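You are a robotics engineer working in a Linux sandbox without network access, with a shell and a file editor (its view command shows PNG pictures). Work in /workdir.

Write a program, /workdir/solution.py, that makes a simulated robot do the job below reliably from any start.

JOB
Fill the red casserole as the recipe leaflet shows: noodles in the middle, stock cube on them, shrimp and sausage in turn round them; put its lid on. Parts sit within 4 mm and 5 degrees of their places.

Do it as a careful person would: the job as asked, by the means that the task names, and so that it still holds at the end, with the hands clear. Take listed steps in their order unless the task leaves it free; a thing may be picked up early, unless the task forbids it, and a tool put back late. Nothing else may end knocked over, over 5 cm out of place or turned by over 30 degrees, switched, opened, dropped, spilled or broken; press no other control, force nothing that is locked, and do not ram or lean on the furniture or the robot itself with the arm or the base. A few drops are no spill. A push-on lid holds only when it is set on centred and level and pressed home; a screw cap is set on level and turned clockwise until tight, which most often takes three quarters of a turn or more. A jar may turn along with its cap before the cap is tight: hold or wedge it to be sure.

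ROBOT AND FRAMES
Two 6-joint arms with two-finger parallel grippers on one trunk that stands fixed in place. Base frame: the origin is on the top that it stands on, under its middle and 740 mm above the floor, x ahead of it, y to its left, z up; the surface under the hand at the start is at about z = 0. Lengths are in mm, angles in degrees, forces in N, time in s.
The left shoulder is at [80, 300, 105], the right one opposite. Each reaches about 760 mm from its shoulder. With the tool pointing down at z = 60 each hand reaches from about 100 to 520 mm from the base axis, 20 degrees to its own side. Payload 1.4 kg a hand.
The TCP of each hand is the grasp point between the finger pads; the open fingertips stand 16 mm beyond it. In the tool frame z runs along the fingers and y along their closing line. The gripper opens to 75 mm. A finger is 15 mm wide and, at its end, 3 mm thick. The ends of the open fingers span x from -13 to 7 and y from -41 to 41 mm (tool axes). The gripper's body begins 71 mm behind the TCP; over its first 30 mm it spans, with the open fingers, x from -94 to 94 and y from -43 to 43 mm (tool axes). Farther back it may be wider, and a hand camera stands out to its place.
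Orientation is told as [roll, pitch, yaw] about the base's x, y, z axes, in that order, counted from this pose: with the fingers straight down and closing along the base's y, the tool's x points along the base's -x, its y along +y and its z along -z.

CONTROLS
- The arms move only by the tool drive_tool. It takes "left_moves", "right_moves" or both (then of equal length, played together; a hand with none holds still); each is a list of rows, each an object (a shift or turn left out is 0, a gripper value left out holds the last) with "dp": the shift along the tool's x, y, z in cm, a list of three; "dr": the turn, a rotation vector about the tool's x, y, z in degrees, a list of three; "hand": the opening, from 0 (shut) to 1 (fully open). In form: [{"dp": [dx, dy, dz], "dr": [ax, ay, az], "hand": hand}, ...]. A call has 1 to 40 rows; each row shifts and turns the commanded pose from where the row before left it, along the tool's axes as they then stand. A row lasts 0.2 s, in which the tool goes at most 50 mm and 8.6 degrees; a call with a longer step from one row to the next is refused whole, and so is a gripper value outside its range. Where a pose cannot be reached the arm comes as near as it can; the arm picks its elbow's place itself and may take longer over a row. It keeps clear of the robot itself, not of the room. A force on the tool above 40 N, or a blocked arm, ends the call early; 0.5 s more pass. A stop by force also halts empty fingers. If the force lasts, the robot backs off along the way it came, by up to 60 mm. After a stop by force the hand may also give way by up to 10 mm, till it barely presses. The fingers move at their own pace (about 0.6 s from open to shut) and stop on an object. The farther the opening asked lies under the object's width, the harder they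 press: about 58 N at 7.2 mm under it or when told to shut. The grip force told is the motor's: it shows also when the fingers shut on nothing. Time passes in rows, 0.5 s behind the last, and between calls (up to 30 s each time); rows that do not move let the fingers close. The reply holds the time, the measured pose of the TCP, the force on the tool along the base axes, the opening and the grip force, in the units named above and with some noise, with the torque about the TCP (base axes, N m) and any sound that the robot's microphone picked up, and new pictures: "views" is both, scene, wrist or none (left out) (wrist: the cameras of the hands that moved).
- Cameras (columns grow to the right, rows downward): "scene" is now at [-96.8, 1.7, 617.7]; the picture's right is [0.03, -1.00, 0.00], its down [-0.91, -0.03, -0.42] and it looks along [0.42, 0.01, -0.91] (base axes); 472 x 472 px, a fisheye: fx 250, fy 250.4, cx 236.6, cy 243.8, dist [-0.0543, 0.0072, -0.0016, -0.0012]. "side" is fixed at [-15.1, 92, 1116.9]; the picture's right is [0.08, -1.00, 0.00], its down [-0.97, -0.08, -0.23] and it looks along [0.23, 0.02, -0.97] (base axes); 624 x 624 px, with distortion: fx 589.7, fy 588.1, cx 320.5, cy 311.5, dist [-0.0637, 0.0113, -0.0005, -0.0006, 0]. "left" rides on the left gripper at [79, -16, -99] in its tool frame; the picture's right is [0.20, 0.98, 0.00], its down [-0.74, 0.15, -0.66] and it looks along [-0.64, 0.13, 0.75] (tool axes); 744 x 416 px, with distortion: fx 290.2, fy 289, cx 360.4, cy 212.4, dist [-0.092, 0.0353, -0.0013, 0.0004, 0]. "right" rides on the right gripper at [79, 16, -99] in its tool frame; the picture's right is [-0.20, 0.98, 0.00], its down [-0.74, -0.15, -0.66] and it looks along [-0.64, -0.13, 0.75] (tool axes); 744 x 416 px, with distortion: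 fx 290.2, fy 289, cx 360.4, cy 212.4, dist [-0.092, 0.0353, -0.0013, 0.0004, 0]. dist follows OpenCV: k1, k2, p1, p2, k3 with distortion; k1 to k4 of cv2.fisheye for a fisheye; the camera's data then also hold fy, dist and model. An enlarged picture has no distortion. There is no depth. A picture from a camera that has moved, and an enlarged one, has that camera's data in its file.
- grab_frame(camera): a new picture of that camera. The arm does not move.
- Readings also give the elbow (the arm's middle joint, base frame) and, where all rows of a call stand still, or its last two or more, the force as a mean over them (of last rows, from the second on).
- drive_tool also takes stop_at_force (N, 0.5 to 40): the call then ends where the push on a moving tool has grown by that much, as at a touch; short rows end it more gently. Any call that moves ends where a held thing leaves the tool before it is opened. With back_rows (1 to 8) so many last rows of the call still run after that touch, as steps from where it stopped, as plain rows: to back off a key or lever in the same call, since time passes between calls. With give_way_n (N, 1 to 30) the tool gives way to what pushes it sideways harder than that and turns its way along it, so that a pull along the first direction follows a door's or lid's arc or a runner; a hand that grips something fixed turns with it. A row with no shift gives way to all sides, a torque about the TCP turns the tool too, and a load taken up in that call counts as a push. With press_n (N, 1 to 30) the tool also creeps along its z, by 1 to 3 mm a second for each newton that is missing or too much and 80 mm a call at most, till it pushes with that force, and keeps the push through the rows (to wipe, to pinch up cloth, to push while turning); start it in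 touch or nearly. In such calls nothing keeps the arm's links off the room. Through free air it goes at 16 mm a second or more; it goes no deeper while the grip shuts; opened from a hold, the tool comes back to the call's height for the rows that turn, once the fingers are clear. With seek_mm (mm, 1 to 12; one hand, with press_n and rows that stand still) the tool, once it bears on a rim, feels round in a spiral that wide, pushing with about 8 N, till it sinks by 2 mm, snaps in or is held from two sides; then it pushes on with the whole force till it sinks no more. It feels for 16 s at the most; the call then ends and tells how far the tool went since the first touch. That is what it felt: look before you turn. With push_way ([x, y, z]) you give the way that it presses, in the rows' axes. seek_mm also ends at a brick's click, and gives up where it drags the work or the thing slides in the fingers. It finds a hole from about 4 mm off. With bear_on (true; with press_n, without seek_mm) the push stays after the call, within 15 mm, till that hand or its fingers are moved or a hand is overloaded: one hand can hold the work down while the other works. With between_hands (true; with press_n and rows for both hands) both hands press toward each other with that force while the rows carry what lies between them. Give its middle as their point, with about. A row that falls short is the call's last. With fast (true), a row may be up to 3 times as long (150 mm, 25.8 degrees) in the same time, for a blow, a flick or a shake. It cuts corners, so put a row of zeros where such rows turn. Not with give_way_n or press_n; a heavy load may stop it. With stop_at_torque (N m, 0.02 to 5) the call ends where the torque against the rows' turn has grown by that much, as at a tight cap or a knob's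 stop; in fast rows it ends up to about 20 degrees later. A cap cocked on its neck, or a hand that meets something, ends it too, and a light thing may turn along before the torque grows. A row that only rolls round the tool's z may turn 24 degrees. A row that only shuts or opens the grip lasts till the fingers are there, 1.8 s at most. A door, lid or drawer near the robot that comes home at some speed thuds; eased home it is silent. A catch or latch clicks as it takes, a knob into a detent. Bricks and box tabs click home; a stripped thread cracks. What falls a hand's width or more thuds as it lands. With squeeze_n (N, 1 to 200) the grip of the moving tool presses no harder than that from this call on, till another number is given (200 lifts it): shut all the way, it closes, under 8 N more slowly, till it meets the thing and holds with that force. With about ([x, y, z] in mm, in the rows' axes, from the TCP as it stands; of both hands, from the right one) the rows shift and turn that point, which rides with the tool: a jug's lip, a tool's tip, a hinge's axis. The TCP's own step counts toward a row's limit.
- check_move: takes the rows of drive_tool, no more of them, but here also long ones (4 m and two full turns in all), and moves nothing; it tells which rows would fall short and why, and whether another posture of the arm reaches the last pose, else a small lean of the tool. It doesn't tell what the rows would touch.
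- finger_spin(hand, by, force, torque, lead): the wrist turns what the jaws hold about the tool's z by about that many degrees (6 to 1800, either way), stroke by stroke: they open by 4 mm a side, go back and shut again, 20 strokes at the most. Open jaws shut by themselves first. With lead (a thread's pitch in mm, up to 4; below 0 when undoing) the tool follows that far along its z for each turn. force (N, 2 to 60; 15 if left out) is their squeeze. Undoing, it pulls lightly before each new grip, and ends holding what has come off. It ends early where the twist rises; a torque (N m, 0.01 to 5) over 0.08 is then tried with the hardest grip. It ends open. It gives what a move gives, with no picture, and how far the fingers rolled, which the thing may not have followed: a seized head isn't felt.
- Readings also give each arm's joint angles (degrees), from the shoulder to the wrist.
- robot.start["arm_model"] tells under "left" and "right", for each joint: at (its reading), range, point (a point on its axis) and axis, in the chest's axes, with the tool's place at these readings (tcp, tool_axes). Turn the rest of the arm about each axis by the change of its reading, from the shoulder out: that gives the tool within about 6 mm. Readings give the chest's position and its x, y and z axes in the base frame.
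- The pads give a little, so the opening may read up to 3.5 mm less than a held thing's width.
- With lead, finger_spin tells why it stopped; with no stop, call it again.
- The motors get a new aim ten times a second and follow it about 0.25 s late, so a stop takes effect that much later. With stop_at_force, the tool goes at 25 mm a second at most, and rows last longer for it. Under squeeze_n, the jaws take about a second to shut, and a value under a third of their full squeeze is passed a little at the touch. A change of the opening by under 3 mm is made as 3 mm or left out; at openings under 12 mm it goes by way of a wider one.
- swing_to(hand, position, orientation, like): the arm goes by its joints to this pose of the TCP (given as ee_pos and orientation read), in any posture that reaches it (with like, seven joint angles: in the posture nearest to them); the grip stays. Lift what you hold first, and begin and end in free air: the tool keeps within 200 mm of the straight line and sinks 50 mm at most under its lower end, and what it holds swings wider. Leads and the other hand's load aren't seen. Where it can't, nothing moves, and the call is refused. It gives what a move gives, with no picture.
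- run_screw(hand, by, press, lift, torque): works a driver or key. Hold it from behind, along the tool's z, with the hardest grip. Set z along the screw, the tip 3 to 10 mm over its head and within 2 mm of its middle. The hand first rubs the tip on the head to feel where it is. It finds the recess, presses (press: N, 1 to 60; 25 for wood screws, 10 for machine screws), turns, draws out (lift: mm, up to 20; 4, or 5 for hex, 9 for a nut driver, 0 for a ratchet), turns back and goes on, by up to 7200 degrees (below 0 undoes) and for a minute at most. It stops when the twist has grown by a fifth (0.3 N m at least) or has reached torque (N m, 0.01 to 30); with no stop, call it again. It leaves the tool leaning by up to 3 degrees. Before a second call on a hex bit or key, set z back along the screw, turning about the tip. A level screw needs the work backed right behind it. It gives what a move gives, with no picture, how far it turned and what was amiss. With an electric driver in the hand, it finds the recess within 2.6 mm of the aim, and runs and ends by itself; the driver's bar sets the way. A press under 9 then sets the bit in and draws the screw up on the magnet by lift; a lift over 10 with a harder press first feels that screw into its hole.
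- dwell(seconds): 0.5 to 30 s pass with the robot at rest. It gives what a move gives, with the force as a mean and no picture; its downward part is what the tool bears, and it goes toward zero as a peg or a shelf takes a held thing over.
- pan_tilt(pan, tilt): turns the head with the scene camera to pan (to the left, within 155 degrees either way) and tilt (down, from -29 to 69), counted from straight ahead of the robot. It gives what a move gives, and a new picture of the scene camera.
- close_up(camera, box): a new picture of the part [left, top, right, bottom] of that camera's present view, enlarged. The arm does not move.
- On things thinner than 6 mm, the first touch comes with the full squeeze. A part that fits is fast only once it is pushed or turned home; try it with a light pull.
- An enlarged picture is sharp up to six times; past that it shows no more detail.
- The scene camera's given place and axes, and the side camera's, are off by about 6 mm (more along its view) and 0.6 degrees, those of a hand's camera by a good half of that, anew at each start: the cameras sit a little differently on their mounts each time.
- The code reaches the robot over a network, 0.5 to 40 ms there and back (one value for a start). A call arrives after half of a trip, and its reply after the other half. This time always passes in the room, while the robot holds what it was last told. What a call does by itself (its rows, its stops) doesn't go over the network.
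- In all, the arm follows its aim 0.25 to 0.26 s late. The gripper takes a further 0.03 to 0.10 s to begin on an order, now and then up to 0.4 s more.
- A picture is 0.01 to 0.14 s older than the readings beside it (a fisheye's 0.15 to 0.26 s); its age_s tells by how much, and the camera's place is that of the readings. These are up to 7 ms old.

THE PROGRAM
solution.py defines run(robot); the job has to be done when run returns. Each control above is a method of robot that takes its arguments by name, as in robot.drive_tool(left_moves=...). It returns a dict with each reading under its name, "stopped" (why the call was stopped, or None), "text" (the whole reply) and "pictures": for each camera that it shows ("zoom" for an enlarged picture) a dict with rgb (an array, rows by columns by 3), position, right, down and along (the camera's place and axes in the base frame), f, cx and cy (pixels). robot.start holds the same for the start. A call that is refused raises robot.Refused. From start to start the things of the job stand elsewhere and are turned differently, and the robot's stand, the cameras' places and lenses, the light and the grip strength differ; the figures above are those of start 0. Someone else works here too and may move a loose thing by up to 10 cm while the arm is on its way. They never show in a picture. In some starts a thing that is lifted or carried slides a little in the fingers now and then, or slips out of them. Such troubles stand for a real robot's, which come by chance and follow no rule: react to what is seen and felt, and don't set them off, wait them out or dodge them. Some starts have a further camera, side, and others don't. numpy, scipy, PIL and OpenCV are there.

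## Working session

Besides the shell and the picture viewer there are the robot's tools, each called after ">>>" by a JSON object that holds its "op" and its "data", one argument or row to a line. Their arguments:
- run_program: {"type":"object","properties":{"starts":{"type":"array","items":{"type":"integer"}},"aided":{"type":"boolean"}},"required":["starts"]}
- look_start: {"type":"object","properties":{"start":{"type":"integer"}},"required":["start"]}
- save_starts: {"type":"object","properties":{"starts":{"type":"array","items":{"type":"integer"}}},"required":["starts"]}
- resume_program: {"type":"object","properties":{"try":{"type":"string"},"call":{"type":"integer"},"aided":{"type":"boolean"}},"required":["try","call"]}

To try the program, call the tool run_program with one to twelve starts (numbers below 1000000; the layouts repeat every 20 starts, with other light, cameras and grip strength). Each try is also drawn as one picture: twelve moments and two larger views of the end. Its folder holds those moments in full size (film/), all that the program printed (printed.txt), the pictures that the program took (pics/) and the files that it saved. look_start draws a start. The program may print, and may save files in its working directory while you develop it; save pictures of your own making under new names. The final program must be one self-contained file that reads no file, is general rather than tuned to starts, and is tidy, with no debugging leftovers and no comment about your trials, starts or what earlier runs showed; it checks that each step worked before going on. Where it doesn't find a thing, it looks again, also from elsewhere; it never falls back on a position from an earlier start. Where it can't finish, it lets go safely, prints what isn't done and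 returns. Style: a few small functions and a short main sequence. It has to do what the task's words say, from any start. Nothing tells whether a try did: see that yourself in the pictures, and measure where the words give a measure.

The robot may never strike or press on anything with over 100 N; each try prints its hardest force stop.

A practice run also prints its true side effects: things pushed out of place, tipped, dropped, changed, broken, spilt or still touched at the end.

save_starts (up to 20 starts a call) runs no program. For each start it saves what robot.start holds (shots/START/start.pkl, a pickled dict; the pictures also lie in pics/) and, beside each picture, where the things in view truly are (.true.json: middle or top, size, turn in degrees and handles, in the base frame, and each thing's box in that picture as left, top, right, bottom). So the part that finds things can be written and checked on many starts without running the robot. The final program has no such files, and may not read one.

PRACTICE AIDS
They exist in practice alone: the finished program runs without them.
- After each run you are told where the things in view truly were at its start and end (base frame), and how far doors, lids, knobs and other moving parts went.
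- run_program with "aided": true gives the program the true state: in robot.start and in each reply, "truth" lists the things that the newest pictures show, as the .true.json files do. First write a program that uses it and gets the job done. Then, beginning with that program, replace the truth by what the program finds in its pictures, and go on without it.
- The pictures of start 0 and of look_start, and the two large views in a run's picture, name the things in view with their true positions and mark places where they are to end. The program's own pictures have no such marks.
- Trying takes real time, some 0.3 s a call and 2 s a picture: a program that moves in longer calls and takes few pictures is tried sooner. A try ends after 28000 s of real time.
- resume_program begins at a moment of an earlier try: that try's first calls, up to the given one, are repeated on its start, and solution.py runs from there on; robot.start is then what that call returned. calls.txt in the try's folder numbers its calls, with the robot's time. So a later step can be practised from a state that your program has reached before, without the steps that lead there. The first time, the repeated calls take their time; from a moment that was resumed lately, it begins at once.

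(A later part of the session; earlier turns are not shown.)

```bash
cd /workdir; cat src/e_sight.py src/f_plan.py
```

```text
# ---------------------------------------------------------------- seeing things

def tone(view, kind):
    """1 where the picture has the colour of the kind, 0 on what lies behind it."""
    if kind is KNOB:
        return np.clip(-view.contrast([1, 0, 0]) / .3 - .7, 0, 1) * np.clip(2 - np.abs(view.warmth) / .05, 0, 1)
    warmth = view.warmth
    if kind.family is CUBE:     # the yellow of the noodles bleeds into its edges
        warmth = warmth + .07 * cv2.dilate(np.uint8(warmth < -.11), np.ones((int(view.focal / 25),) * 2))
    return np.clip(warmth / (kind.warmth[0] * .7 + np.sign(kind.warmth[0]) * .06), 0, 1)


def hull_order(flat):
    return cv2.convexHull(np.float32(flat * 1000), returnPoints=False)[:, 0]


def covered(points, corners):
    """Which flat points lie within a convex polygon."""
    sides, offsets = np.roll(corners, -1, 0) - corners, points[:, None] - corners
    return (sides[:, 0] * offsets[..., 1] - sides[:, 1] * offsets[..., 0] > 0).all(1)


def outline(kind, camera):
    """Points round a thing's outline, and the directions along it and out of it; all in the thing's axes."""
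    loops = [piece[hull_order(flatten(piece, camera))] for piece in kind.pieces]
    found = []
    for loop in loops:
        loop = np.vstack([loop, loop[0]])
        way = np.r_[0, np.cumsum(norm(np.diff(flatten(loop, camera), axis=0), axis=1))] * norm(camera[:3, 3])
        stops = np.arange(0, way[-1], max(kind.half) / 14)
        behind, points, ahead = (np.array([np.interp(stops + lead, way, axis, period=way[-1]) for axis in loop.T]).T
                                 for lead in (-1, 0, 1))
        out = np.cross(ahead - behind, points - camera[:3, 3])
        found.append([points, ahead - behind, out / norm(out, axis=1)[:, None]])
    found = np.concatenate(found, axis=1)
    beside = flatten(found[0] + .05 * found[2], camera)
    return found[:, ~np.any([covered(beside, flatten(loop, camera)) for loop in loops], axis=0)]


def steps(view, image, points, out, reach):
    """Finds where the image drops from 1 to 0 near each point; gives which were found, and their rays."""
    side, pitch = 7, .25
    offsets = np.arange(-reach - side * pitch, reach + side * pitch + .1, pitch)
    profiles = view.sample(image, points[:, None] + out[:, None] * offsets[:, None])
    windows = np.lib.stride_tricks.sliding_window_view(profiles, 2 * side + 1, axis=1)
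    drop = np.nan_to_num(windows[..., :side].mean(2) - windows[..., -side:].mean(2))
    drop *= 1 - .3 * np.abs(offsets[side:-side]) / reach
    found = np.flatnonzero(drop.max(1) > .3)
    best = drop[found].argmax(1)
    window = windows[found, best]
    high, low = window[:, :3].mean(1), window[:, -3:].mean(1)
    share = np.clip((window.mean(1) - low) / np.maximum(high - low, .1), 0, 1)
    edge = offsets[side + best] + (share - .5) * (2 * side + 1) * pitch
    return found, view.rays(view.pixels(points[found] + out[found] * edge[:, None]))


def sight_outline(view, image, kind, pose, reach):
    """The marks on the part of a thing's outline that is in sight, and how many there should be."""
    points, along, out = outline(kind, inv(pose) @ view.pose)
    spots = apply(pose, points)
    shown = np.flatnonzero(view.shows(spots) & (spots[:, 2] > pose[2, 3] - (5 if kind.glossy else 99)))
    if not len(shown):
        return np.zeros((3, 0, 3)), 0
    found, rays = steps(view, image, spots[shown], out[shown] @ pose[:3, :3].T, reach)
    return np.array([points[shown[found]], along[shown[found]], rays]), len(shown)


def fit_thing(views, kind, pose, spread, reach=6):
    """The pose that fits the outlines best within a spread along the base axes, and how well, from 0 to 1."""
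    def misses(change):
        moved = about(pose, twist(change))
        return [mark_misses(marks, view.pose, moved) for view, (marks, _) in zip(views, sightings)]

    images, change = [tone(view, kind) for view in views], np.zeros(6)
    for reach in np.linspace(reach, 2.5, 3):
        sightings = [sight_outline(view, image, kind, about(pose, twist(change)), reach)
                     for view, image in zip(views, images)]
        change = least_squares(lambda x: np.r_[soften(np.concatenate(misses(x)) * 3 / reach) / 2, x / spread],
                               change, x_scale=spread, ftol=1e-3).x
    qualities = [np.exp(-(miss / (1 + view.pixel_size(pose[:3, 3]))) ** 2).sum() / count
                 for view, miss, (_, count) in zip(views, misses(change), sightings) if count >= 20]
    return about(pose, twist(change)), min(qualities, default=0)


def match(view, kind, spot, reach, ground):
    """The level pose near a spot at which a thing's silhouette best covers its colour."""
    sight = (spot - view.pose[:3, 3]) / norm(spot - view.pose[:3, 3])
    across = np.cross(view.pose[:3, 1], sight) / norm(np.cross(view.pose[:3, 1], sight))
    plane = np.array([across, np.cross(sight, across)])
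    size = int(norm(kind.half)) + 6
    offsets = np.arange(-size - reach, size + reach + 1)
    image = np.where(view.clear, tone(view, kind) - .5, 0)
    patch = np.nan_to_num(view.sample(image, spot + np.dstack(np.meshgrid(offsets, offsets)) @ plane))
    options = []
    for spin in turn('z', np.arange(0, 360 / kind.turns, 15)):
        inside = np.uint8(fill_hulls((2 * size + 1,) * 2, (apply(spin, p) @ plane.T + size for p in kind.pieces)))
        template = 2 * np.float32(inside) - cv2.dilate(inside, np.ones((7, 7)))
        _, score, _, corner = cv2.minMaxLoc(cv2.matchTemplate(patch, template, cv2.TM_CCORR))
        options.append((score, spot + np.subtract(corner, reach) @ plane, spin))
    _, point, spin = max(options, key=lambda option: option[0])
    for _ in range(2):
        point = view.at_height(point, ground(point, kind) + kind.half[2])
    return shift(*point) @ spin


def recognise(views, starts, doubt=1):
    """The kind, pose and quality that fit best from some first guesses; level unless a tilt fits beyond doubt."""
    rise = .5 if len(views) == 1 else 4
    fits = [(kind, *fit_thing(views, kind, levelled(pose), [6, 6, rise, .2, .2, 15])) for kind, pose in starts]
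    if max(fit[2] for fit in fits) < .95 - doubt:
        for (kind, pose, _), (x, y) in product(list(fits), ((1, 0), (-1, 0), (0, 1), (0, -1))):
            pose, quality = fit_thing(views, kind, about(pose, twist([0, 0, 0, 22 * x, 22 * y, 0])),
                                      [6, 6, rise, 15, 15, 15])
            fits.append((kind, pose, quality - (doubt + .04 * bool(kind.upright) if 10 < slant(pose) < 55 else 1)))
    return max(fits, key=lambda fit: fit[2])


def guesses(view, family, spot, reach, ground):
    return [(kind, match(view, kind, spot, reach, ground)) for kind in POSTURES.get(family, [family])]


def has_hole(view, pose):
    """Whether the top of an upright piece of sausage has a dark hole in it."""
    top = view.at_height(pose[:3, 3] + [0, 0, 10.5], pose[2, 3] + 10.5)
    patch = view.sample(view.logs[..., 0], top + grid(range(-7, 8), range(-7, 8), [0])[None])
    return np.percentile(patch, 6) < np.percentile(patch, 75) - .55


def has_colours(view, thing, coloured):
    """Whether most of a thing has its colour, with a red tail on a shrimp and nothing red about the cube."""
    body = view.silhouette(thing.shapes()) & view.clear
    red = (view.warmth[body] > .22).sum() / max(body.sum(), 1)
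    return coloured[body].sum() > .6 * body.sum() and {SHRIMP: red > .03, CUBE: red < .03}.get(thing.kind.family, True)


def find_things(view, free, ground):
    """The things within the free part of a picture."""
    things = []
    for family in POSTURES:
        low, high = sorted(family.warmth)
        coloured = (view.warmth > low) & (view.warmth < high) & ((view.contrast([1, -1, 0]) > 0) | (low < 0))
        mask = cv2.morphologyEx(np.uint8(coloured & free), cv2.MORPH_CLOSE, np.ones((3, 3)))
        for _ in range(16):
            _, deepest, _, pixel = cv2.minMaxLoc(cv2.distanceTransform(mask, cv2.DIST_L2, 3))
            spot = view.at_height(apply(view.pose, view.rays([pixel]))[0], 20)
            if deepest * view.pixel_size(spot) < .55 * min(family.half):
                break
            cv2.circle(mask, pixel, int(deepest * 1.3), 0, -1)
            thing = Thing(*recognise([view], guesses(view, family, spot, int(max(family.half)), ground)))
            if thing.quality > .4 and has_colours(view, thing, coloured & free):
                if family is SAUSAGE and has_hole(view, thing.pose):
                    thing.kind = HOLED_ROUND
                things.append(thing)
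                free = free & ~view.silhouette(thing.shapes(2))
                mask &= free
    return things


# ---------------------------------------------------------------- planning

TRAVEL_Z = 125.0
HOVER = 28.0
TAKING_GAP, LEAVING_GAP, PUSHING_GAP = 5.5, 3.5, 4.5     # between a finger and the thing
TOUCHING = 70     # the cost of a grasp at which the hand has no room left
STAND = [Solid(shift(), (45, 45, 700), 45)] + [
    Solid(shift(60, y, z), half, rounding) for y in (300, -300)
    for z, half, rounding in ((0, (42, 112, 52), 12), (25, (55, 55, 25), 55), (95, (74, 74, 42), 74),
                              (175, (60, 60, 45), 60))]


def hand_points(arm, opening):
    """Points on the gripper in the tool's axes, and the room that each is given for what is not known exactly."""
    points = list(grid((-94, -60, -26, 7), (-43, 0, 43), (-66, -100))) + [(40, 0, -95)]
    points += list(apply(arm.mount, grid((-11, 11), (-11, 11), (0, -22))))
    points += list(np.vstack([circle(32, z, 8) for z in (-135, -180)]) - [44, 0, 0])
    for side, rise in product((1, -1), (*range(0, 43, 3), 50, 58, 66, 74)):
        outer = opening / 2 + np.interp(rise, (0, 28, 75), (3, 5.5, 23))
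        back = np.interp(rise, (0, 53, 71), (-6, -52, -94))
        points += [(x, side * outer, 16 - rise) for x in np.linspace(back, 7, 1 if rise % 2 else 3)]
    points = np.array(points)
    return points, np.interp(-points[:, 2], (0, 55, 66), (0, 1, 6))


def casserole_distance(pot, points):
    local = apply(inv(pot), points)
    z = np.minimum(local[..., 2], RIM_Z)
    radius = norm(local[..., :2], axis=-1)
    beside = np.maximum(np.interp(z, (FLOOR_Z, RIM_Z), (101, 106.5)) - radius, radius - 113)
    return np.where(local[..., 2] > RIM_Z, np.hypot(np.maximum(beside, 0), local[..., 2] - z), beside)


def room_to(solids, poses, hand, margin):
    points = apply(poses, hand)
    room = np.full(points.shape[:-2], 20.)
    for solid in solids:
        near = (solid.distance(poses[..., :3, 3]) < 230) & (points[..., 2].min(-1) < solid.corners()[:, 2].max() + 20)
        if near.any():
            room[near] = np.minimum(room[near], (solid.distance(points[near]) - margin).min(-1))
    return room


def clearance(arm, scene, poses, opening, without=None):
    """The least room round the hand at each pose. The robot's body is known roughly, so lack of room counts less."""
    hand, margin = hand_points(arm, opening)
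    points = apply(poses, hand)
    as_read = np.nan_to_num(forward(arm.origin, inverse(arm.shoulder, poses) - arm.flaws[2]))
    to_body = room_to(STAND, as_read, hand, 0)
    solids = scene.fixtures() + [thing.solid for thing in scene.things if thing is not without]
    wrist = apply(poses, [[-44, 0, -166]])[..., 0, :2] - arm.shoulder[:2, 3]
    return np.min([(np.minimum(casserole_distance(scene.pot, points), points[..., 2] + 4) - margin).min(-1),
                   room_to(solids, poses, hand, margin), np.maximum(to_body, (to_body + 16) / 3),
                   norm(wrist, axis=-1) - 105], axis=0)


def raised(poses, height):
    """The poses drawn back upward within the plane of the fingers."""
    closing = poses[..., :3, 1]
    way = [0, 0, 1] - closing * closing[..., 2:]
    return shift(*np.moveaxis(way / way[..., 2:] * np.asarray(height)[..., None], -1, 0)) @ poses


def within_reach(arm, poses):
    """Tips the tool outward about its grasp point wherever the arm cannot hold it as asked."""
    poses = poses.copy()
    for _ in range(25):
        short = arm.spare(inverse(arm.shoulder, poses)) < 0
        if not short.any():
            break
        x, y, z = poses[short][:, :3, 3].T
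        pivot = shift(x, y, z) @ turn('z', np.degrees(np.arctan2(y - arm.origin[1, 3], x - arm.origin[0, 3])))
        poses[short] = pivot @ turn('y', -2) @ inv(pivot) @ poses[short]
    return poses


def way_up(arm, poses, heights):
    """The poses at some heights above the given ones, giving the shoulders more room the higher they are."""
    poses = np.array([raised(poses, height) for height in heights])
    x, y, z = np.moveaxis(poses[..., :3, 3], -1, 0)
    x, y = x - 60, y - np.copysign(300, y)
    stretch = np.maximum(np.interp(z, (52, 105), (80, 175)) / np.hypot(x, y) - 1, 0)
    return within_reach(arm, shift(x * stretch, y * stretch) @ poses)


def column(arm, pose, top=TRAVEL_Z):
    """The joint angles on the way up from a pose."""
    return inverse(arm.shoulder, way_up(arm, pose, np.linspace(0, max(top - pose[2, 3], 0), 9)))


def travel(arm, scene, goal, step=40):
    """Goes over everything to the given joint angles, drawn in at either end where the way is not free."""
    def drawn_in(joints):
        return np.r_[joints[0], -10, 85, np.clip(joints[1:4].sum() - 75, 40, 84), joints[4:]]

    def route(corners):
        path = np.vstack([np.linspace(a, b, 8)[1:] for a, b in zip(corners, corners[1:])])
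        poses = forward(arm.shoulder, path)
        poses[:, 2, 3] = np.maximum(poses[:, 2, 3], min(TRAVEL_Z, poses[-1, 2, 3], arm.pose[2, 3]))
        poses = within_reach(arm, poses)
        path = inverse(arm.shoulder, poses)
        room = clearance(arm, scene, poses[:-1], arm.opening).min() if arm.spare(path).min() > -3 else -99
        return min(room, 15), path

    start = arm.joints
    ways = ([], [drawn_in(start)], [drawn_in(goal)], [drawn_in(start), drawn_in(goal)])
    room, path = max((route([start, *way, goal]) for way in ways), key=lambda option: option[0])
    if room < 0:
        raise Trouble(f'the {arm.name} arm has no free way')
    arm.follow(path, step)


def rise(arm, top=TRAVEL_Z):
    for _ in range(3):
        try:
            if arm.pose[2, 3] < top - 8:
                arm.follow(column(arm, arm.pose, top)[1:], 14)
            return
        except Hindered:
            arm.back_away()


def park(arm, scene):
    if np.abs(arm.joints - arm.parked).max() > 9:
        rise(arm)
        travel(arm, scene, arm.parked)


@dataclass(eq=False)
class Grasp:
    pose: np.ndarray     # of the tool in the thing's axes
    width: float
    cost: float = 0
    least: float = 0     # the opening below which the fingers hold it badly or not at all


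@cache
def grasps(kind, rough=False):
    """Ways to hold a thing: the fingers close across it and are tipped about the closing line."""
    options = []
    yaws = kind.grip_yaws + kind.rough_yaws * rough
    leans = (0, -8, 8) if kind is SAUSAGE else (0,)
    for yaw, tilt, lean in product(yaws, (0, -12, 12, -20, 20, -28, 28, -34, -41, -47), leans):
        points = apply(turn('z', -yaw), np.vstack(kind.pieces))
        low, high = points[:, 1].min(), points[:, 1].max()
        width = min(high - low, 75 - 2 * TAKING_GAP)
        middle = (points[points[:, 1] < low + .7].mean(0) + points[points[:, 1] > high - .7].mean(0)) / 2
        hand = turn('x', lean) @ turn('y', 180 + tilt) @ shift(x=4 * np.sin(np.radians(tilt)))
        foot = apply(hand, grid((-6, 7), (-width / 2 - 4, width / 2 + 4), (16,)))[:, 2].min()
        back = (kind.tip_gap - kind.half[2] - foot) / hand[2, 2]
        pose = turn('z', yaw) @ shift(.7 * middle[0], (low + high) / 2) @ hand @ shift(z=back)
        cost = (tilt / 20) ** 2 + abs(lean) * .7 + abs((yaw + 45) % 90 - 45) / 5
        if yaw in kind.grip_yaws:
            options.append(Grasp(pose, width, cost, width - 5.5))
        else:
            options.append(Grasp(pose, width, cost + 8, 2 * min(kind.half[:2]) - 7))
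    return options


def setbacks(arm, scene, tools):
    """Further costs for tool poses near those at which a hand has failed."""
    costs = 0
    for other, failed in scene.failures:
        near = norm((tools - failed)[..., :3, 3], axis=-1) < 25
        parallel = (tools[..., :3, :3] * failed[:3, :3]).sum((-2, -1)) > 2.85
        costs = costs + near * (3 + (other is arm) * (8 + 25 * parallel))
    return costs


def grasp_costs(arm, scene, frames, options, gap, thing):
    """How awkward each grasp is at each of the thing's frames, with the fingers `gap` off its sides."""
    poses = frames[:, None] @ np.array([grasp.pose for grasp in options])
    level_up_to = 60 if thing and thing.kind is KNOB else HOVER / 2
    spare = np.minimum(*(arm.spare(inverse(arm.shoulder, raised(poses, height))) for height in (0, level_up_to)))
    costs = np.full(spare.shape, np.inf)
    for width in {round(grasp.width) for grasp in options}:
        live = (spare > 1) & (poses[..., 2, 2] < -.6) & [round(grasp.width) == width for grasp in options]
        if live.any():
            ladder = way_up(arm, poses[live], (0, HOVER, 60, 95))
            room = clearance(arm, scene, ladder, width + 2 * gap, thing)
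            free = (arm.spare(inverse(arm.shoulder, ladder)).min(0) >= 0) & (room[1:].min(0) > 0) & (room[0] > -9)
            costs[live] = np.where(free, 40 * np.exp(-room.min(0) / 2.5) + 6 * np.exp(-spare[live] / 4), np.inf)
    return costs + (slant(poses @ DOWN) / 40) ** 2 + setbacks(arm, scene, poses)


def has_room(arm, scene, frame, grasp, gap, thing=None):
    """Whether the fingers fit round a thing; less room will do where other tries have failed."""
    cost = grasp_costs(arm, scene, frame[None], [grasp], gap, thing).min()
    return cost < TOUCHING + 2 * setbacks(arm, scene, frame @ grasp.pose)


def overhead(arm, scene, point, distances=(230, 260, 300), bearings=(25, 0)):
    """The cost of the posture that shows a point most nearly from above, and that posture."""
    oblique, spin, distance, bearing = grid(range(-30, 50, 5), range(-90, 91, 30), distances, bearings).T
    swing = np.degrees(np.arctan2(point[1] - arm.origin[1, 3], point[0] - arm.origin[0, 3]))
    sight = shift(*point) @ turn('z', swing) @ turn('y', 180 - oblique) @ turn('z', spin) @ shift(z=-distance)
    poses = sight @ turn('y', bearing) @ turn('x', 7 * arm.side) @ shift(*-arm.lens[:3, 3])
    joints = inverse(arm.shoulder, poses)
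    good = (arm.spare(joints) > 2) & (poses[:, 2, 3] > TRAVEL_Z - 15)
    good[good] = clearance(arm, scene, poses[good], 75) > 12
    costs = np.where(good, np.abs(oblique) + distance / 20 + np.abs(spin) / 15 - bearing / 2 + 12, np.inf)
    return costs.min(), joints[costs.argmin()]


@dataclass(eq=False)
class Move:
    cost: float
    thing: Thing
    arm: Arm
    frame: np.ndarray    # the thing's pose, turned as the grasp takes it
    grasp: Grasp
    goal: np.ndarray     # where that frame is to be set down

    @property
    def tool(self):
        return self.frame @ self.grasp.pose

    @property
    def opening(self):
        return self.grasp.width + 2 * TAKING_GAP

    @cached_property
    def allowed(self):
        return self.arm.allowed(column(self.arm, self.tool)[::-1], self.opening)


@dataclass(eq=False)
class Load:
    thing: Thing
    hold: np.ndarray     # its pose in the tool's axes
    width: float
    origin: np.ndarray   # where it was taken from


def possible_moves(arm, scene, thing, goals, onward=0, rough=False):
    """The least awkward ways for an arm to take a thing to one of some goals, each of which has a further cost."""
    options, frames = grasps(thing.kind, rough), thing.pose @ alike(thing.kind)
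    taking = grasp_costs(arm, scene, frames, options, TAKING_GAP, thing) + [grasp.cost for grasp in options]
    order = taking.min(0).argsort()[:np.clip(np.isfinite(taking.min(0)).sum(), 1, 60)]
    options, taking = [options[number] for number in order], taking[:, order]
    leaving = grasp_costs(arm, scene, goals, options, LEAVING_GAP, thing) + np.reshape(onward, (-1, 1))
    costs = taking + leaving.min(0) + overhead(arm, scene, thing.middle)[0] / 8 + 10 * (1 - thing.quality)
    return [Move(costs[way, number], thing, arm, frames[way], options[number], goals[leaving[:, number].argmin()])
            for way, number in zip(*np.unravel_index(costs.argsort(None)[:90], costs.shape))
            if costs[way, number] < np.inf]


def free_spots(scene, thing, count=4):
    """Roomy places on the board or the table, neither too near the robot nor too far, as poses of their ground."""
    points = grid(range(150, 460, 15), np.arange(-130, 330, 15) + scene.board[1, 3], (10,))
    solids = STAND + scene.walls + [other.solid for other in scene.things if other is not thing]
    solids += [Solid(pose, (radius, radius, 99), radius) for pose, radius in ((scene.pot, 140), (scene.lid, 120))]
    room = np.min([solid.distance(points) for solid in solids], axis=0) - max(thing.kind.half)
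    off_edge = np.abs(scene.beyond_board(points)) - max(thing.kind.half)
    worth = np.minimum(room, 35) + 3 * np.minimum(off_edge - 8, 0) - norm(points[:, :2] - [290, -20], axis=1) / 12
    spots = []
    for _ in range(count):
        best = points[np.where(room > 8, worth, worth - 999).argmax()]
        spots.append(shift(*best[:2], scene.ground(best, thing.kind)))
        worth = worth - 999 * (norm(points - best, axis=1) < 60)
    return np.array(spots)


def resting(kind, spots, tipped=0):
    """The poses, by spot and in twelve turns, of a thing that is tipped about its y and just touches the ground."""
    lowest = apply(turn('y', tipped), np.vstack(kind.pieces))[:, 2].min() if tipped else -kind.half[2]
    return spots[:, None] @ turn('z', np.arange(0, 360, 30)) @ shift(z=-lowest) @ turn('y', tipped)


def detours(arms, movers, scene, thing, goals):
    """Moves to a free spot, from which the thing is easier to take on; a fallen thing is stood up there if it can be."""
    kind, spots = thing.kind, free_spots(scene, thing)
    options, frames = grasps(kind.family), resting(kind.family, spots).reshape(-1, 4, 4)
    onward = np.min([(grasp_costs(arm, scene, frames, options, TAKING_GAP, thing)
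                      + grasp_costs(arm, scene, goals, options, LEAVING_GAP, thing).min(0)).min(1)
                     for arm in arms], axis=0).reshape(len(spots), -1, 12 // np.gcd(12, kind.family.turns))
    onward = np.broadcast_to(onward.min((1, 2) if kind.upright else 1, keepdims=True), onward.shape).ravel()
    ways = ((-64, 15), (64, 15), (-56, 30), (56, 30), (0, 70)) if kind.upright else ((0, 15),)
    stops = np.vstack([resting(kind, spots, tipped).reshape(-1, 4, 4) for tipped, _ in ways])
    costs = np.concatenate([onward + cost for _, cost in ways])
    return [move for arm in movers for move in possible_moves(arm, scene, thing, stops, costs, rough=True)]


def choose_move(arms, movers, scene, things, goals):
    """The best move of one of the things by one of the movers: straight to a goal if that is easy, else a detour."""
    def best(limit):
        return next((move for move in sorted(moves, key=lambda move: move.cost)
                     if move.cost < limit and move.allowed), None)

    moves = [move for thing, arm in product(things, movers) if not thing.kind.upright
             for move in possible_moves(arm, scene, thing, goals)]
    if not best(45) and things[0].kind is not KNOB:
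        moves += [move for thing in things for move in detours(arms, movers, scene, thing, goals)]
    if not best(np.inf):
        raise Trouble(f'the {things[0].kind.name} is out of reach')
    return best(np.inf)
```

```bash
cd /workdir; cat src/g_scene.py src/i_main.py src/z_debug.py
```

```text
# ---------------------------------------------------------------- the survey by the head's camera

PLAN = np.stack(np.meshgrid(np.arange(-100, 900, 2.), np.arange(-750, 850, 2.), 0, indexing='ij'), -1)[:, :, 0]
BOARD = (150, 100, 4.5)
CASSEROLE = lathe((108, 0), (115, RIM_Z))


def from_above(view, image, z):
    return np.nan_to_num(view.sample(image, PLAN + [0, 0, z]))


def paleness(view):
    """0 on the wooden table, 1 on what is white, grey or black."""
    blue = view.logs @ np.float32([0, -1, 1])
    table = view.sample(blue, PLAN[20:140:4, 200:600:4])
    return np.clip((blue - np.nanpercentile(table, 30)) / .1 - .4, 0, 1)


def locate(*looks, yaws=(0,)):
    """The pose at which some plan views best show their patterns of 1 and -1."""
    offsets = np.arange(-190, 191, 2)
    local = grid(offsets, offsets, [0]).reshape(len(offsets), -1, 3)
    options = []
    for yaw in yaws:
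        scores = 1
        for plan, pattern in looks:
            template = np.float32(pattern(apply(turn('z', -yaw), local)))
            template /= np.where(template > 0, (template > 0).sum(), (template < 0).sum())
            scores *= cv2.filter2D(plan, -1, template, borderType=cv2.BORDER_CONSTANT).clip(0)
        _, score, _, (column, row) = cv2.minMaxLoc(scores)
        options.append((score, shift(*PLAN[row, column]) @ turn('z', yaw)))
    return max(options, key=lambda option: option[0])[1]


def ring(radius, width):
    def pattern(points):
        inward = radius - norm(points, axis=-1)
        return 1. * (np.abs(inward) < width / 2) - ((inward > width) & (inward < width + 20))
    return pattern


def dot(points):
    radius = norm(points, axis=-1)
    return 1. * (radius < 13) - ((radius > 24) & (radius < 50))


def slab(points):
    distance = Solid(shift(), BOARD[:2] + (99,)).distance(points)
    return 1. * ((distance < 0) & (distance > -25)) - ((distance > 0) & (distance < 14))


def find_casserole(look):
    """The casserole's pose from its red rim and its handles."""
    wide = look()
    pot = locate((from_above(wide, np.clip(wide.warmth / .2, 0, 1), RIM_Z), ring(RIM_RADIUS, 6)))
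    view = look(apply(pot, circle(160, RIM_Z)))
    spins = turn('z', np.arange(-180, 0, 2))
    darkness = np.nanmean(view.sample(handle_image(view), apply(pot @ spins, handle_marks()[0])), axis=1)
    pot, marks = fit_casserole(view, pot @ spins[np.nanargmax(darkness)], 10, [10, 10, 6, .4, .4, 4])
    if marks.shape[1] < 60:
        raise Trouble('the casserole is not in sight')
    return pot


def find_leaflets(wide, pot, board):
    """The leaning leaflets and the wall, from where the bare table ends, and the wall's x."""
    plain, pale = from_above(wide, np.abs(wide.warmth) < .05, 0) > .5, from_above(wide, paleness(wide), 0) > .5
    wood, paper = np.uint8(plain & ~pale), plain & pale
    _, labels, stats, _ = cv2.connectedComponentsWithStats(cv2.morphologyEx(wood, cv2.MORPH_OPEN, np.ones((4, 4))))
    x, y = PLAN[:, 0, 0], PLAN[0, :, 1]
    far = (((labels > 0) & (stats[labels, cv2.CC_STAT_AREA] > 700)) * x[:, None]).max(0)
    foot = np.percentile(far[np.abs(y - pot[1, 3]) < 170], 80)
    gap = (paper[(x > foot + 8) & (x < foot + 24)].mean(0) < .4) & (np.abs(y - board[1, 3]) < 190)
    gap = cv2.morphologyEx(np.uint8(gap), cv2.MORPH_OPEN, np.ones((25, 1))).ravel() > 0
    if not gap.any():
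        return [leaning(foot, -900, 900)], foot
    wall = np.percentile(far[gap], 70)
    return [leaning(foot, y[gap].max(), 900), leaning(foot, -900, y[gap].min()),
            Solid(shift(wall + 50), (50, 900, 400))], wall


def leaning(foot, right, left):
    return Solid(shift(foot, (right + left) / 2) @ turn('y', 27.5) @ shift(60, 0, 153), (60, (left - right) / 2, 153))


class Scene:
    """Where everything is. Heights count from what the casserole stands on."""

    def __init__(self, robot):
        self.robot = robot
        self.head = camera_pose(robot.pan_tilt(pan=0, tilt=55)['pictures']['scene'])
        self.correction, self.things = np.eye(4), []
        self.failures = []       # the arms and tool poses with which something could not be taken or set down
        self.vantage = None      # the arm that last looked into the casserole, from how far, and its correction
        seen = find_casserole(self.look)
        self.correction = shift(z=-seen[2, 3])
        self.pot = levelled(self.correction @ seen)
        self.find_board_and_lid()
        self.walls, self.depth = find_leaflets(self.look(), self.pot, self.board)
        unsurveyed = self.board[1, 3] - 500, self.lid[1, 3] + 350
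        self.walls += [Solid(shift(500, y), (370, 200, height)) for y, height in zip(unsurveyed, (170, 100))]

    def look(self, points=None):
        picture = close_up(self.robot, 'scene', self.correction @ self.head, points)
        return View(picture, self.correction @ camera_pose(picture))

    def find_board_and_lid(self):
        view = self.look(grid((60, 680), self.pot[1, 3] + [-480, 480], (0,)))
        pale, dark = paleness(view), np.clip(-view.contrast([1, 0, 0]) / .6 - .3, 0, 1)
        self.board = locate((from_above(view, pale * (dark < .15), 9), slab), yaws=range(-12, 13, 2))
        self.lid = locate((from_above(view, np.maximum(pale, np.minimum(2 * dark, 1)), 12), ring(LID_RADIUS - 5, 9)),
                          (from_above(view, dark, KNOB_Z), dot))

    def inside(self, point):
        return norm(point[:2] - self.pot[:2, 3]) < RIM_RADIUS

    def contents(self):
        return [thing for thing in self.things if self.inside(thing.middle)]

    def ground(self, point, kind):
        """The height of what a thing at this point stands on."""
        if kind is KNOB:
            return KNOB_Z - KNOB.half[2] + SEAT_Z * (norm(point[:2] - self.pot[:2, 3]) < 2 * RIM_RADIUS - 30)
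        if self.inside(point):
            below = [thing.solid.distance([[*point[:2], thing.middle[2]]]) < 3
                     for thing in self.contents() if thing.kind is NOODLES and kind is not NOODLES]
            return FLOOR_Z + 2 * NOODLES.half[2] * any(below)
        return BOARD[2] * np.less(self.beyond_board(point), (0, .7 * min(kind.half[:2]))).sum()

    def beyond_board(self, points):
        return Solid(self.board, BOARD[:2] + (999,)).distance(np.atleast_2d(points)).squeeze()

    def may_tip(self, thing):
        """Whether a thing lies across the board's edge."""
        return -7 < self.beyond_board(thing.middle) < max(thing.kind.half) + 5

    def unhidden(self, view, thing):
        """The view without the parts in which other things or the casserole's wall may hide a thing."""
        blocks = [shape for other in self.things for shape in other.shapes(1.5)
                  if other is not thing and other.middle[2] + other.kind.half[2] > thing.middle[2]]
        if not self.inside(thing.middle):
            blocks.append(apply(self.pot, CASSEROLE))
        elif not self.inside(view.pose[:3, 3]) and thing.middle[2] < RIM_Z:
            view.clear &= view.silhouette([apply(self.pot, circle(RIM_RADIUS - 5, RIM_Z))])
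        view.clear &= ~view.silhouette(blocks)
        return view

    def fixtures(self):
        """What the hand keeps clear of, besides the loose things and the casserole's wall."""
        handles = [Solid(self.pot @ shift(0, y, HANDLE_Z), (37, 21, 8), 10) for y in (131, -131)]
        return self.walls + handles + [Solid(self.board, BOARD[:2] + (5,)),
                                       Solid(self.lid, (LID_RADIUS, LID_RADIUS, 32), LID_RADIUS)]

    def new_things(self, view, known):
        """The things on the table that a view shows whole, besides those known."""
        hidden = [wall.corners() for wall in self.walls] + [apply(self.pot, CASSEROLE)]
        hidden += [shape for thing in known for shape in thing.shapes(2)]
        found = find_things(view, view.clear & ~view.silhouette(hidden), self.ground)
        return [thing for thing in found if view.shows(np.vstack(thing.shapes(8))).all()]

    def scan(self, y, known):
        """Adds the things on a strip of the table to those known."""
        for near in (60, (self.depth - 20) / 2):
            view = self.look(grid((near, near + (self.depth + 20) / 2), (y - 190, y + 190), (15,)))
            known = known + self.new_things(view, known)
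        return known

    def follow_casserole(self):
        """Notes where the casserole is now; tells whether it has been moved."""
        pot = levelled(find_casserole(self.look))
        pot = min(pot @ turn('z', [0, 180]), key=lambda pose: difference(pose, self.pot)[1]) @ shift(z=-pot[2, 3])
        if np.less(difference(pot, self.pot), (3, 2)).all():
            return False
        for thing in self.contents():
            thing.pose = pot @ inv(self.pot) @ thing.pose
        self.pot = pot
        return True

    def survey(self):
        """Finds the things on the table anew; those that have not moved keep what the hands have learnt of them."""
        contents = self.contents()
        self.follow_casserole()
        self.find_board_and_lid()
        found = []
        for y in self.board[1, 3] + np.array([-45, 250, 530, -200]):
            found = self.scan(y, found)
            families = [thing.kind.family for thing in found + contents]
            if all(families.count(kind) >= len(places) for kind, places in RECIPE):
                break
        for number, thing in enumerate(found):
            thing.surveyed = thing.pose
            for old in self.things:
                if old.kind.family is thing.kind.family and old.surveyed is not None:
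                    if norm((old.surveyed - thing.pose)[:2, 3]) < 2.5:
                        found[number] = old
        self.things = found + contents


# ---------------------------------------------------------------- the job

def open_step(scene, limits):
    """The first kind in the recipe that is not yet in place, the numbers of its open places and its spare things."""
    for kind, places in RECIPE:
        spare, numbers = [thing for thing in scene.things if thing.kind.family is kind], []
        for number, place in enumerate(scene.pot @ places):
            good = [thing for thing in spare if misfit(thing, place) < limits[kind, number]]
            if good:
                spare.remove(good[0])
                limits[kind, number] = max(limits[kind, number], .8)
            else:
                numbers.append(number)
        if numbers:
            return kind, numbers, spare
    return None


def bring(arms, scene, things, places):
    """Moves one of the things to one of the places; a second noodle block is set down a finger's width off."""
    kind = things[0].kind.family
    if kind is NOODLES and any(other.kind is NOODLES and other not in things for other in scene.contents()):
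        places = shift(*(places[:, :2, 3] - scene.pot[:2, 3]).T / 2) @ places
    return transfer(arms, scene, things, np.vstack(places[:, None] @ alike(kind)))


def fill_one(arms, scene, limits, kind, numbers, spare):
    """Fetches the next thing, or puts right one that lies wrongly; each such try asks a little less of it."""
    places = dict(zip(numbers, scene.pot @ dict(RECIPE)[kind][numbers]))
    strays = [thing for thing in spare if scene.inside(thing.middle)]
    if not strays:
        move = bring(arms, scene, spare or search(arms, scene, kind), np.array([*places.values()]))
        if scene.inside(move.goal[:3, 3]):
            inspect(arms, scene)
        return
    thing, number = min(product(strays, numbers), key=lambda pair: misfit(pair[0], places[pair[1]]))
    limits[kind, number] += .04
    try:
        if kind is NOODLES and misfit(thing, places[number]) < 5:
            push_home(arms, scene)
        else:
            bring(arms, scene, [thing], places[number][None])
    except Trouble:
        limits[kind, number] += .08
        raise
    inspect(arms, scene)


def fill(arms, scene):
    limits = {(kind, number): .62 for kind, places in RECIPE for number in range(len(places))}
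    troubles, unsure = 0, False
    for _ in range(80):
        try:
            clear_away(arms, scene)
            scene.survey()
            if unsure:
                inspect(arms, scene, unsure)
                clear_away(arms, scene)
            unsure, step = False, open_step(scene, limits)
            print(' '.join(f'{t.kind.name[:2]}{min(misfit(t, p) for p in scene.pot @ dict(RECIPE)[t.kind.family]):.2f}' for t in scene.contents() if t.kind.family in dict(RECIPE)))  # DEBUG
            if not step:
                return
            fill_one(arms, scene, limits, *step)
        except Trouble as trouble:
            print('Looking again:', trouble)
            troubles, unsure = troubles + 1, True
            if troubles > 24:
                raise
    raise Trouble('the parts did not all come to their places')


def not_in_place(scene):
    """The names of the parts that were last measured outside what the job allows, or are missing."""
    return [kind.name for kind, places in RECIPE for place in scene.pot @ places
            if not any(thing.kind is kind and misfit(thing, place) <= 1 for thing in scene.contents())]


def knob_on_casserole(scene, seat):
    """The lid's knob as it is seen from where the filling was measured, or None if it is not over the casserole."""
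    arm, distance, correction = scene.vantage
    view = look_down(arm, scene, scene.pot[:3, 3], 125, (distance,))
    view.pose = correction @ view.pose
    knob = Thing(*recognise([view], guesses(view, KNOB, seat[:3, 3], 60, scene.ground)))
    view = arm.look(around(knob.middle, 28))
    view.pose = correction @ view.pose
    return knob if refit(view, knob, 4) else None


def put_lid_on(arms, scene):
    for attempt in range(8):
        try:
            clear_away(arms, scene)
            seat = scene.pot @ shift(z=SEAT_Z + KNOB_Z)
            knob = knob_on_casserole(scene, seat) if attempt else None
            print(' lid', knob and ((knob.pose - seat)[:3, 3], knob.quality))  # DEBUG
            if knob and norm((knob.pose - seat)[:2, 3]) < 2 + .15 * attempt:
                return
            clear_away(arms, scene)
            if not knob:
                scene.survey()
                knob, seat = Thing(KNOB, scene.lid @ shift(z=KNOB_Z)), scene.pot @ shift(z=SEAT_Z + KNOB_Z)
            scene.things = [thing for thing in scene.things if thing.kind is not KNOB]
            transfer(arms, scene, [knob], seat @ shift(z=-1.5) @ alike(KNOB))
        except Trouble as trouble:
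            print('Looking again:', trouble)
    raise Trouble('the lid is not seated')


def calibrated(arms, scene):
    """The arms that could be calibrated, each in a time in which the casserole stood still."""
    ready = []
    for arm, _ in product(arms, range(3)):
        if arm not in ready:
            try:
                calibrate(arm, scene)
                ready.append(arm)
            except Trouble as trouble:
                print('Looking again:', trouble)
            clear_away(arms, scene)
            if scene.follow_casserole() and arm in ready:
                ready.remove(arm)
            if arm not in ready:
                arm.flaws = FLAWS.copy()
    if not ready:
        raise Trouble('no arm could be calibrated')
    return ready


def run(robot):
    arms, scene = [Arm(robot, 'left'), Arm(robot, 'right')], None
    try:
        for arm in arms:
            arm.follow([arm.parked * [0, 1, 1, 1, 1, 1], arm.parked])
        scene = Scene(robot)
        ready = calibrated(arms, scene)
        fill(ready, scene)
        put_lid_on(ready, scene)
        print('The casserole is filled and its lid is on.')
    except (Trouble, robot.Refused) as trouble:
        print(f'Not done, and the lid is not on: {trouble}.')
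    if scene:
        clear_away(arms, scene)
        if not_in_place(scene):
            print('Not done, since these are not in their places:', ', '.join(not_in_place(scene)))


# ---------------------------------------------------------------- DEBUG harness
import builtins, pickle, sys, time, traceback
np.set_printoptions(precision=1, suppress=True, linewidth=200)
CALLS, NOTES, LOG, LINES = [], [], [], []
STATE = dict(n=0, clock=0, scene=None, truth=None, now=None, pot=None)
NAMES = {'shrimp': 'boiled shrimp', 'sausage': 'smoked sausage chunk', 'noodle block': 'half noodle block', 'stock cube': 'stock cube', 'lid': 'casserole lid'}
def TRUE(kind, pose):
    """True pose of the nearest such thing relative to a believed one: dx dy dz dyaw tilt."""
    found = [t for t in STATE['now'] or [] if t['name'] == NAMES.get(kind.name)]
    if not found or STATE['pot'] is None: return '-'
    pot = shift(*STATE['pot']['centre'][:2]) @ turn('z', STATE['pot']['yaw'])
    mine = STATE['scene'].pot
    frame = mine @ inv(min(pot @ turn('z', [0, 180]), key=lambda p: difference(p, mine)[1]))
    poses = [(frame @ shift(*t['centre']) @ turn('z', t['yaw']) @ shift(z=23 * (kind is KNOB)), t['tilt']) for t in found]
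    true, tilt = min(poses, key=lambda p: norm((p[0] - pose)[:3, 3]))
    period = 360 / kind.turns
    yaw = 0 if kind.turns > 4 else (heading(true) - heading(pose) + period / 2) % period - period / 2
    return '<%.1f %.1f %.1f %.0f t%d>' % (*(true - pose)[:3, 3], yaw, tilt)
def NOTE(tag, **more):
    NOTES.append(dict(n=STATE['n'], tag=tag, **more))
def print(*a):
    text = re.sub(r'-?0\.(?=[ \]])', '0', re.sub(r' +', ' ', ' '.join(map(str, a)))).replace('[ ', '[').replace(' ]', ']')
    LINES.append(f"[{STATE['n']} {STATE['clock']:.0f}] {text}")
class Spy:
    def __init__(s, robot): s.r = robot; s.start = robot.start; s.Refused = robot.Refused
    def __getattr__(s, name):
        def f(**k):
            STATE['n'] += 1
            r = getattr(s.r, name)(**k)
            STATE['clock'] = r.get('clock', STATE['clock'])
            if name == 'close_up': STATE['truth'] = r.get('truth')
            if r.get('truth') is not None: STATE['now'] = r['truth']
            for t in r.get('truth') or []:
                if t['name'] == 'red casserole': STATE['pot'] = t
            CALLS.append((STATE['n'], name, STATE['clock'], r.get('truth'), {x: r.get(x) for x in ('left_opening', 'right_opening', 'left_force', 'right_force', 'left_joint angles', 'right_joint angles')}))
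            return r
        return f
def _log(view, **more):
    sc = STATE['scene']; names = [f.name for f in traceback.extract_stack()[-6:-2]]
    kd = lambda k: (k.name, bool(k.upright))
    LOG.append(dict(n=STATE['n'], by=names, pose=view.pose, focal=view.focal, centre=view.centre, truth=STATE['truth'], pot=getattr(sc, 'pot', None),
                    board=getattr(sc, 'board', None), lid=getattr(sc, 'lid', None), things=[(kd(t.kind), t.pose) for t in sc.things], **more))
    return view
_look, _slook, _run = Arm.look, Scene.look, run
def look(self, points=None):
    v = _look(self, points)
    return _log(v, arm=self.name, tool=self.pose, opening=self.opening, at=None if points is None else points.mean(0), motors=self.motors, flaws=self.flaws.copy(), mount=self.mount,
                load=self.load and ((self.load.thing.kind.name, bool(self.load.thing.kind.upright)), self.load.hold))
def slook(self, points=None):
    STATE['scene'] = self
    return _log(_slook(self, points), arm=None)
Arm.look, Scene.look = look, slook
def run(robot):
    try:
        _run(Spy(robot))
    except Exception:
        builtins.print(traceback.format_exc()[-700:])
        print(traceback.format_exc())
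    open('dbg.txt', 'w').write('\n'.join(LINES) + '\n')
    builtins.print('cpu', round(time.process_time()), 'again', sum('Looking again' in l for l in LINES), [l for l in LINES if 'done' in l or 'filled' in l][-1:])
    pickle.dump(LOG, open('log.pkl', 'wb')); pickle.dump((CALLS, NOTES), open('calls.pkl', 'wb'))
```

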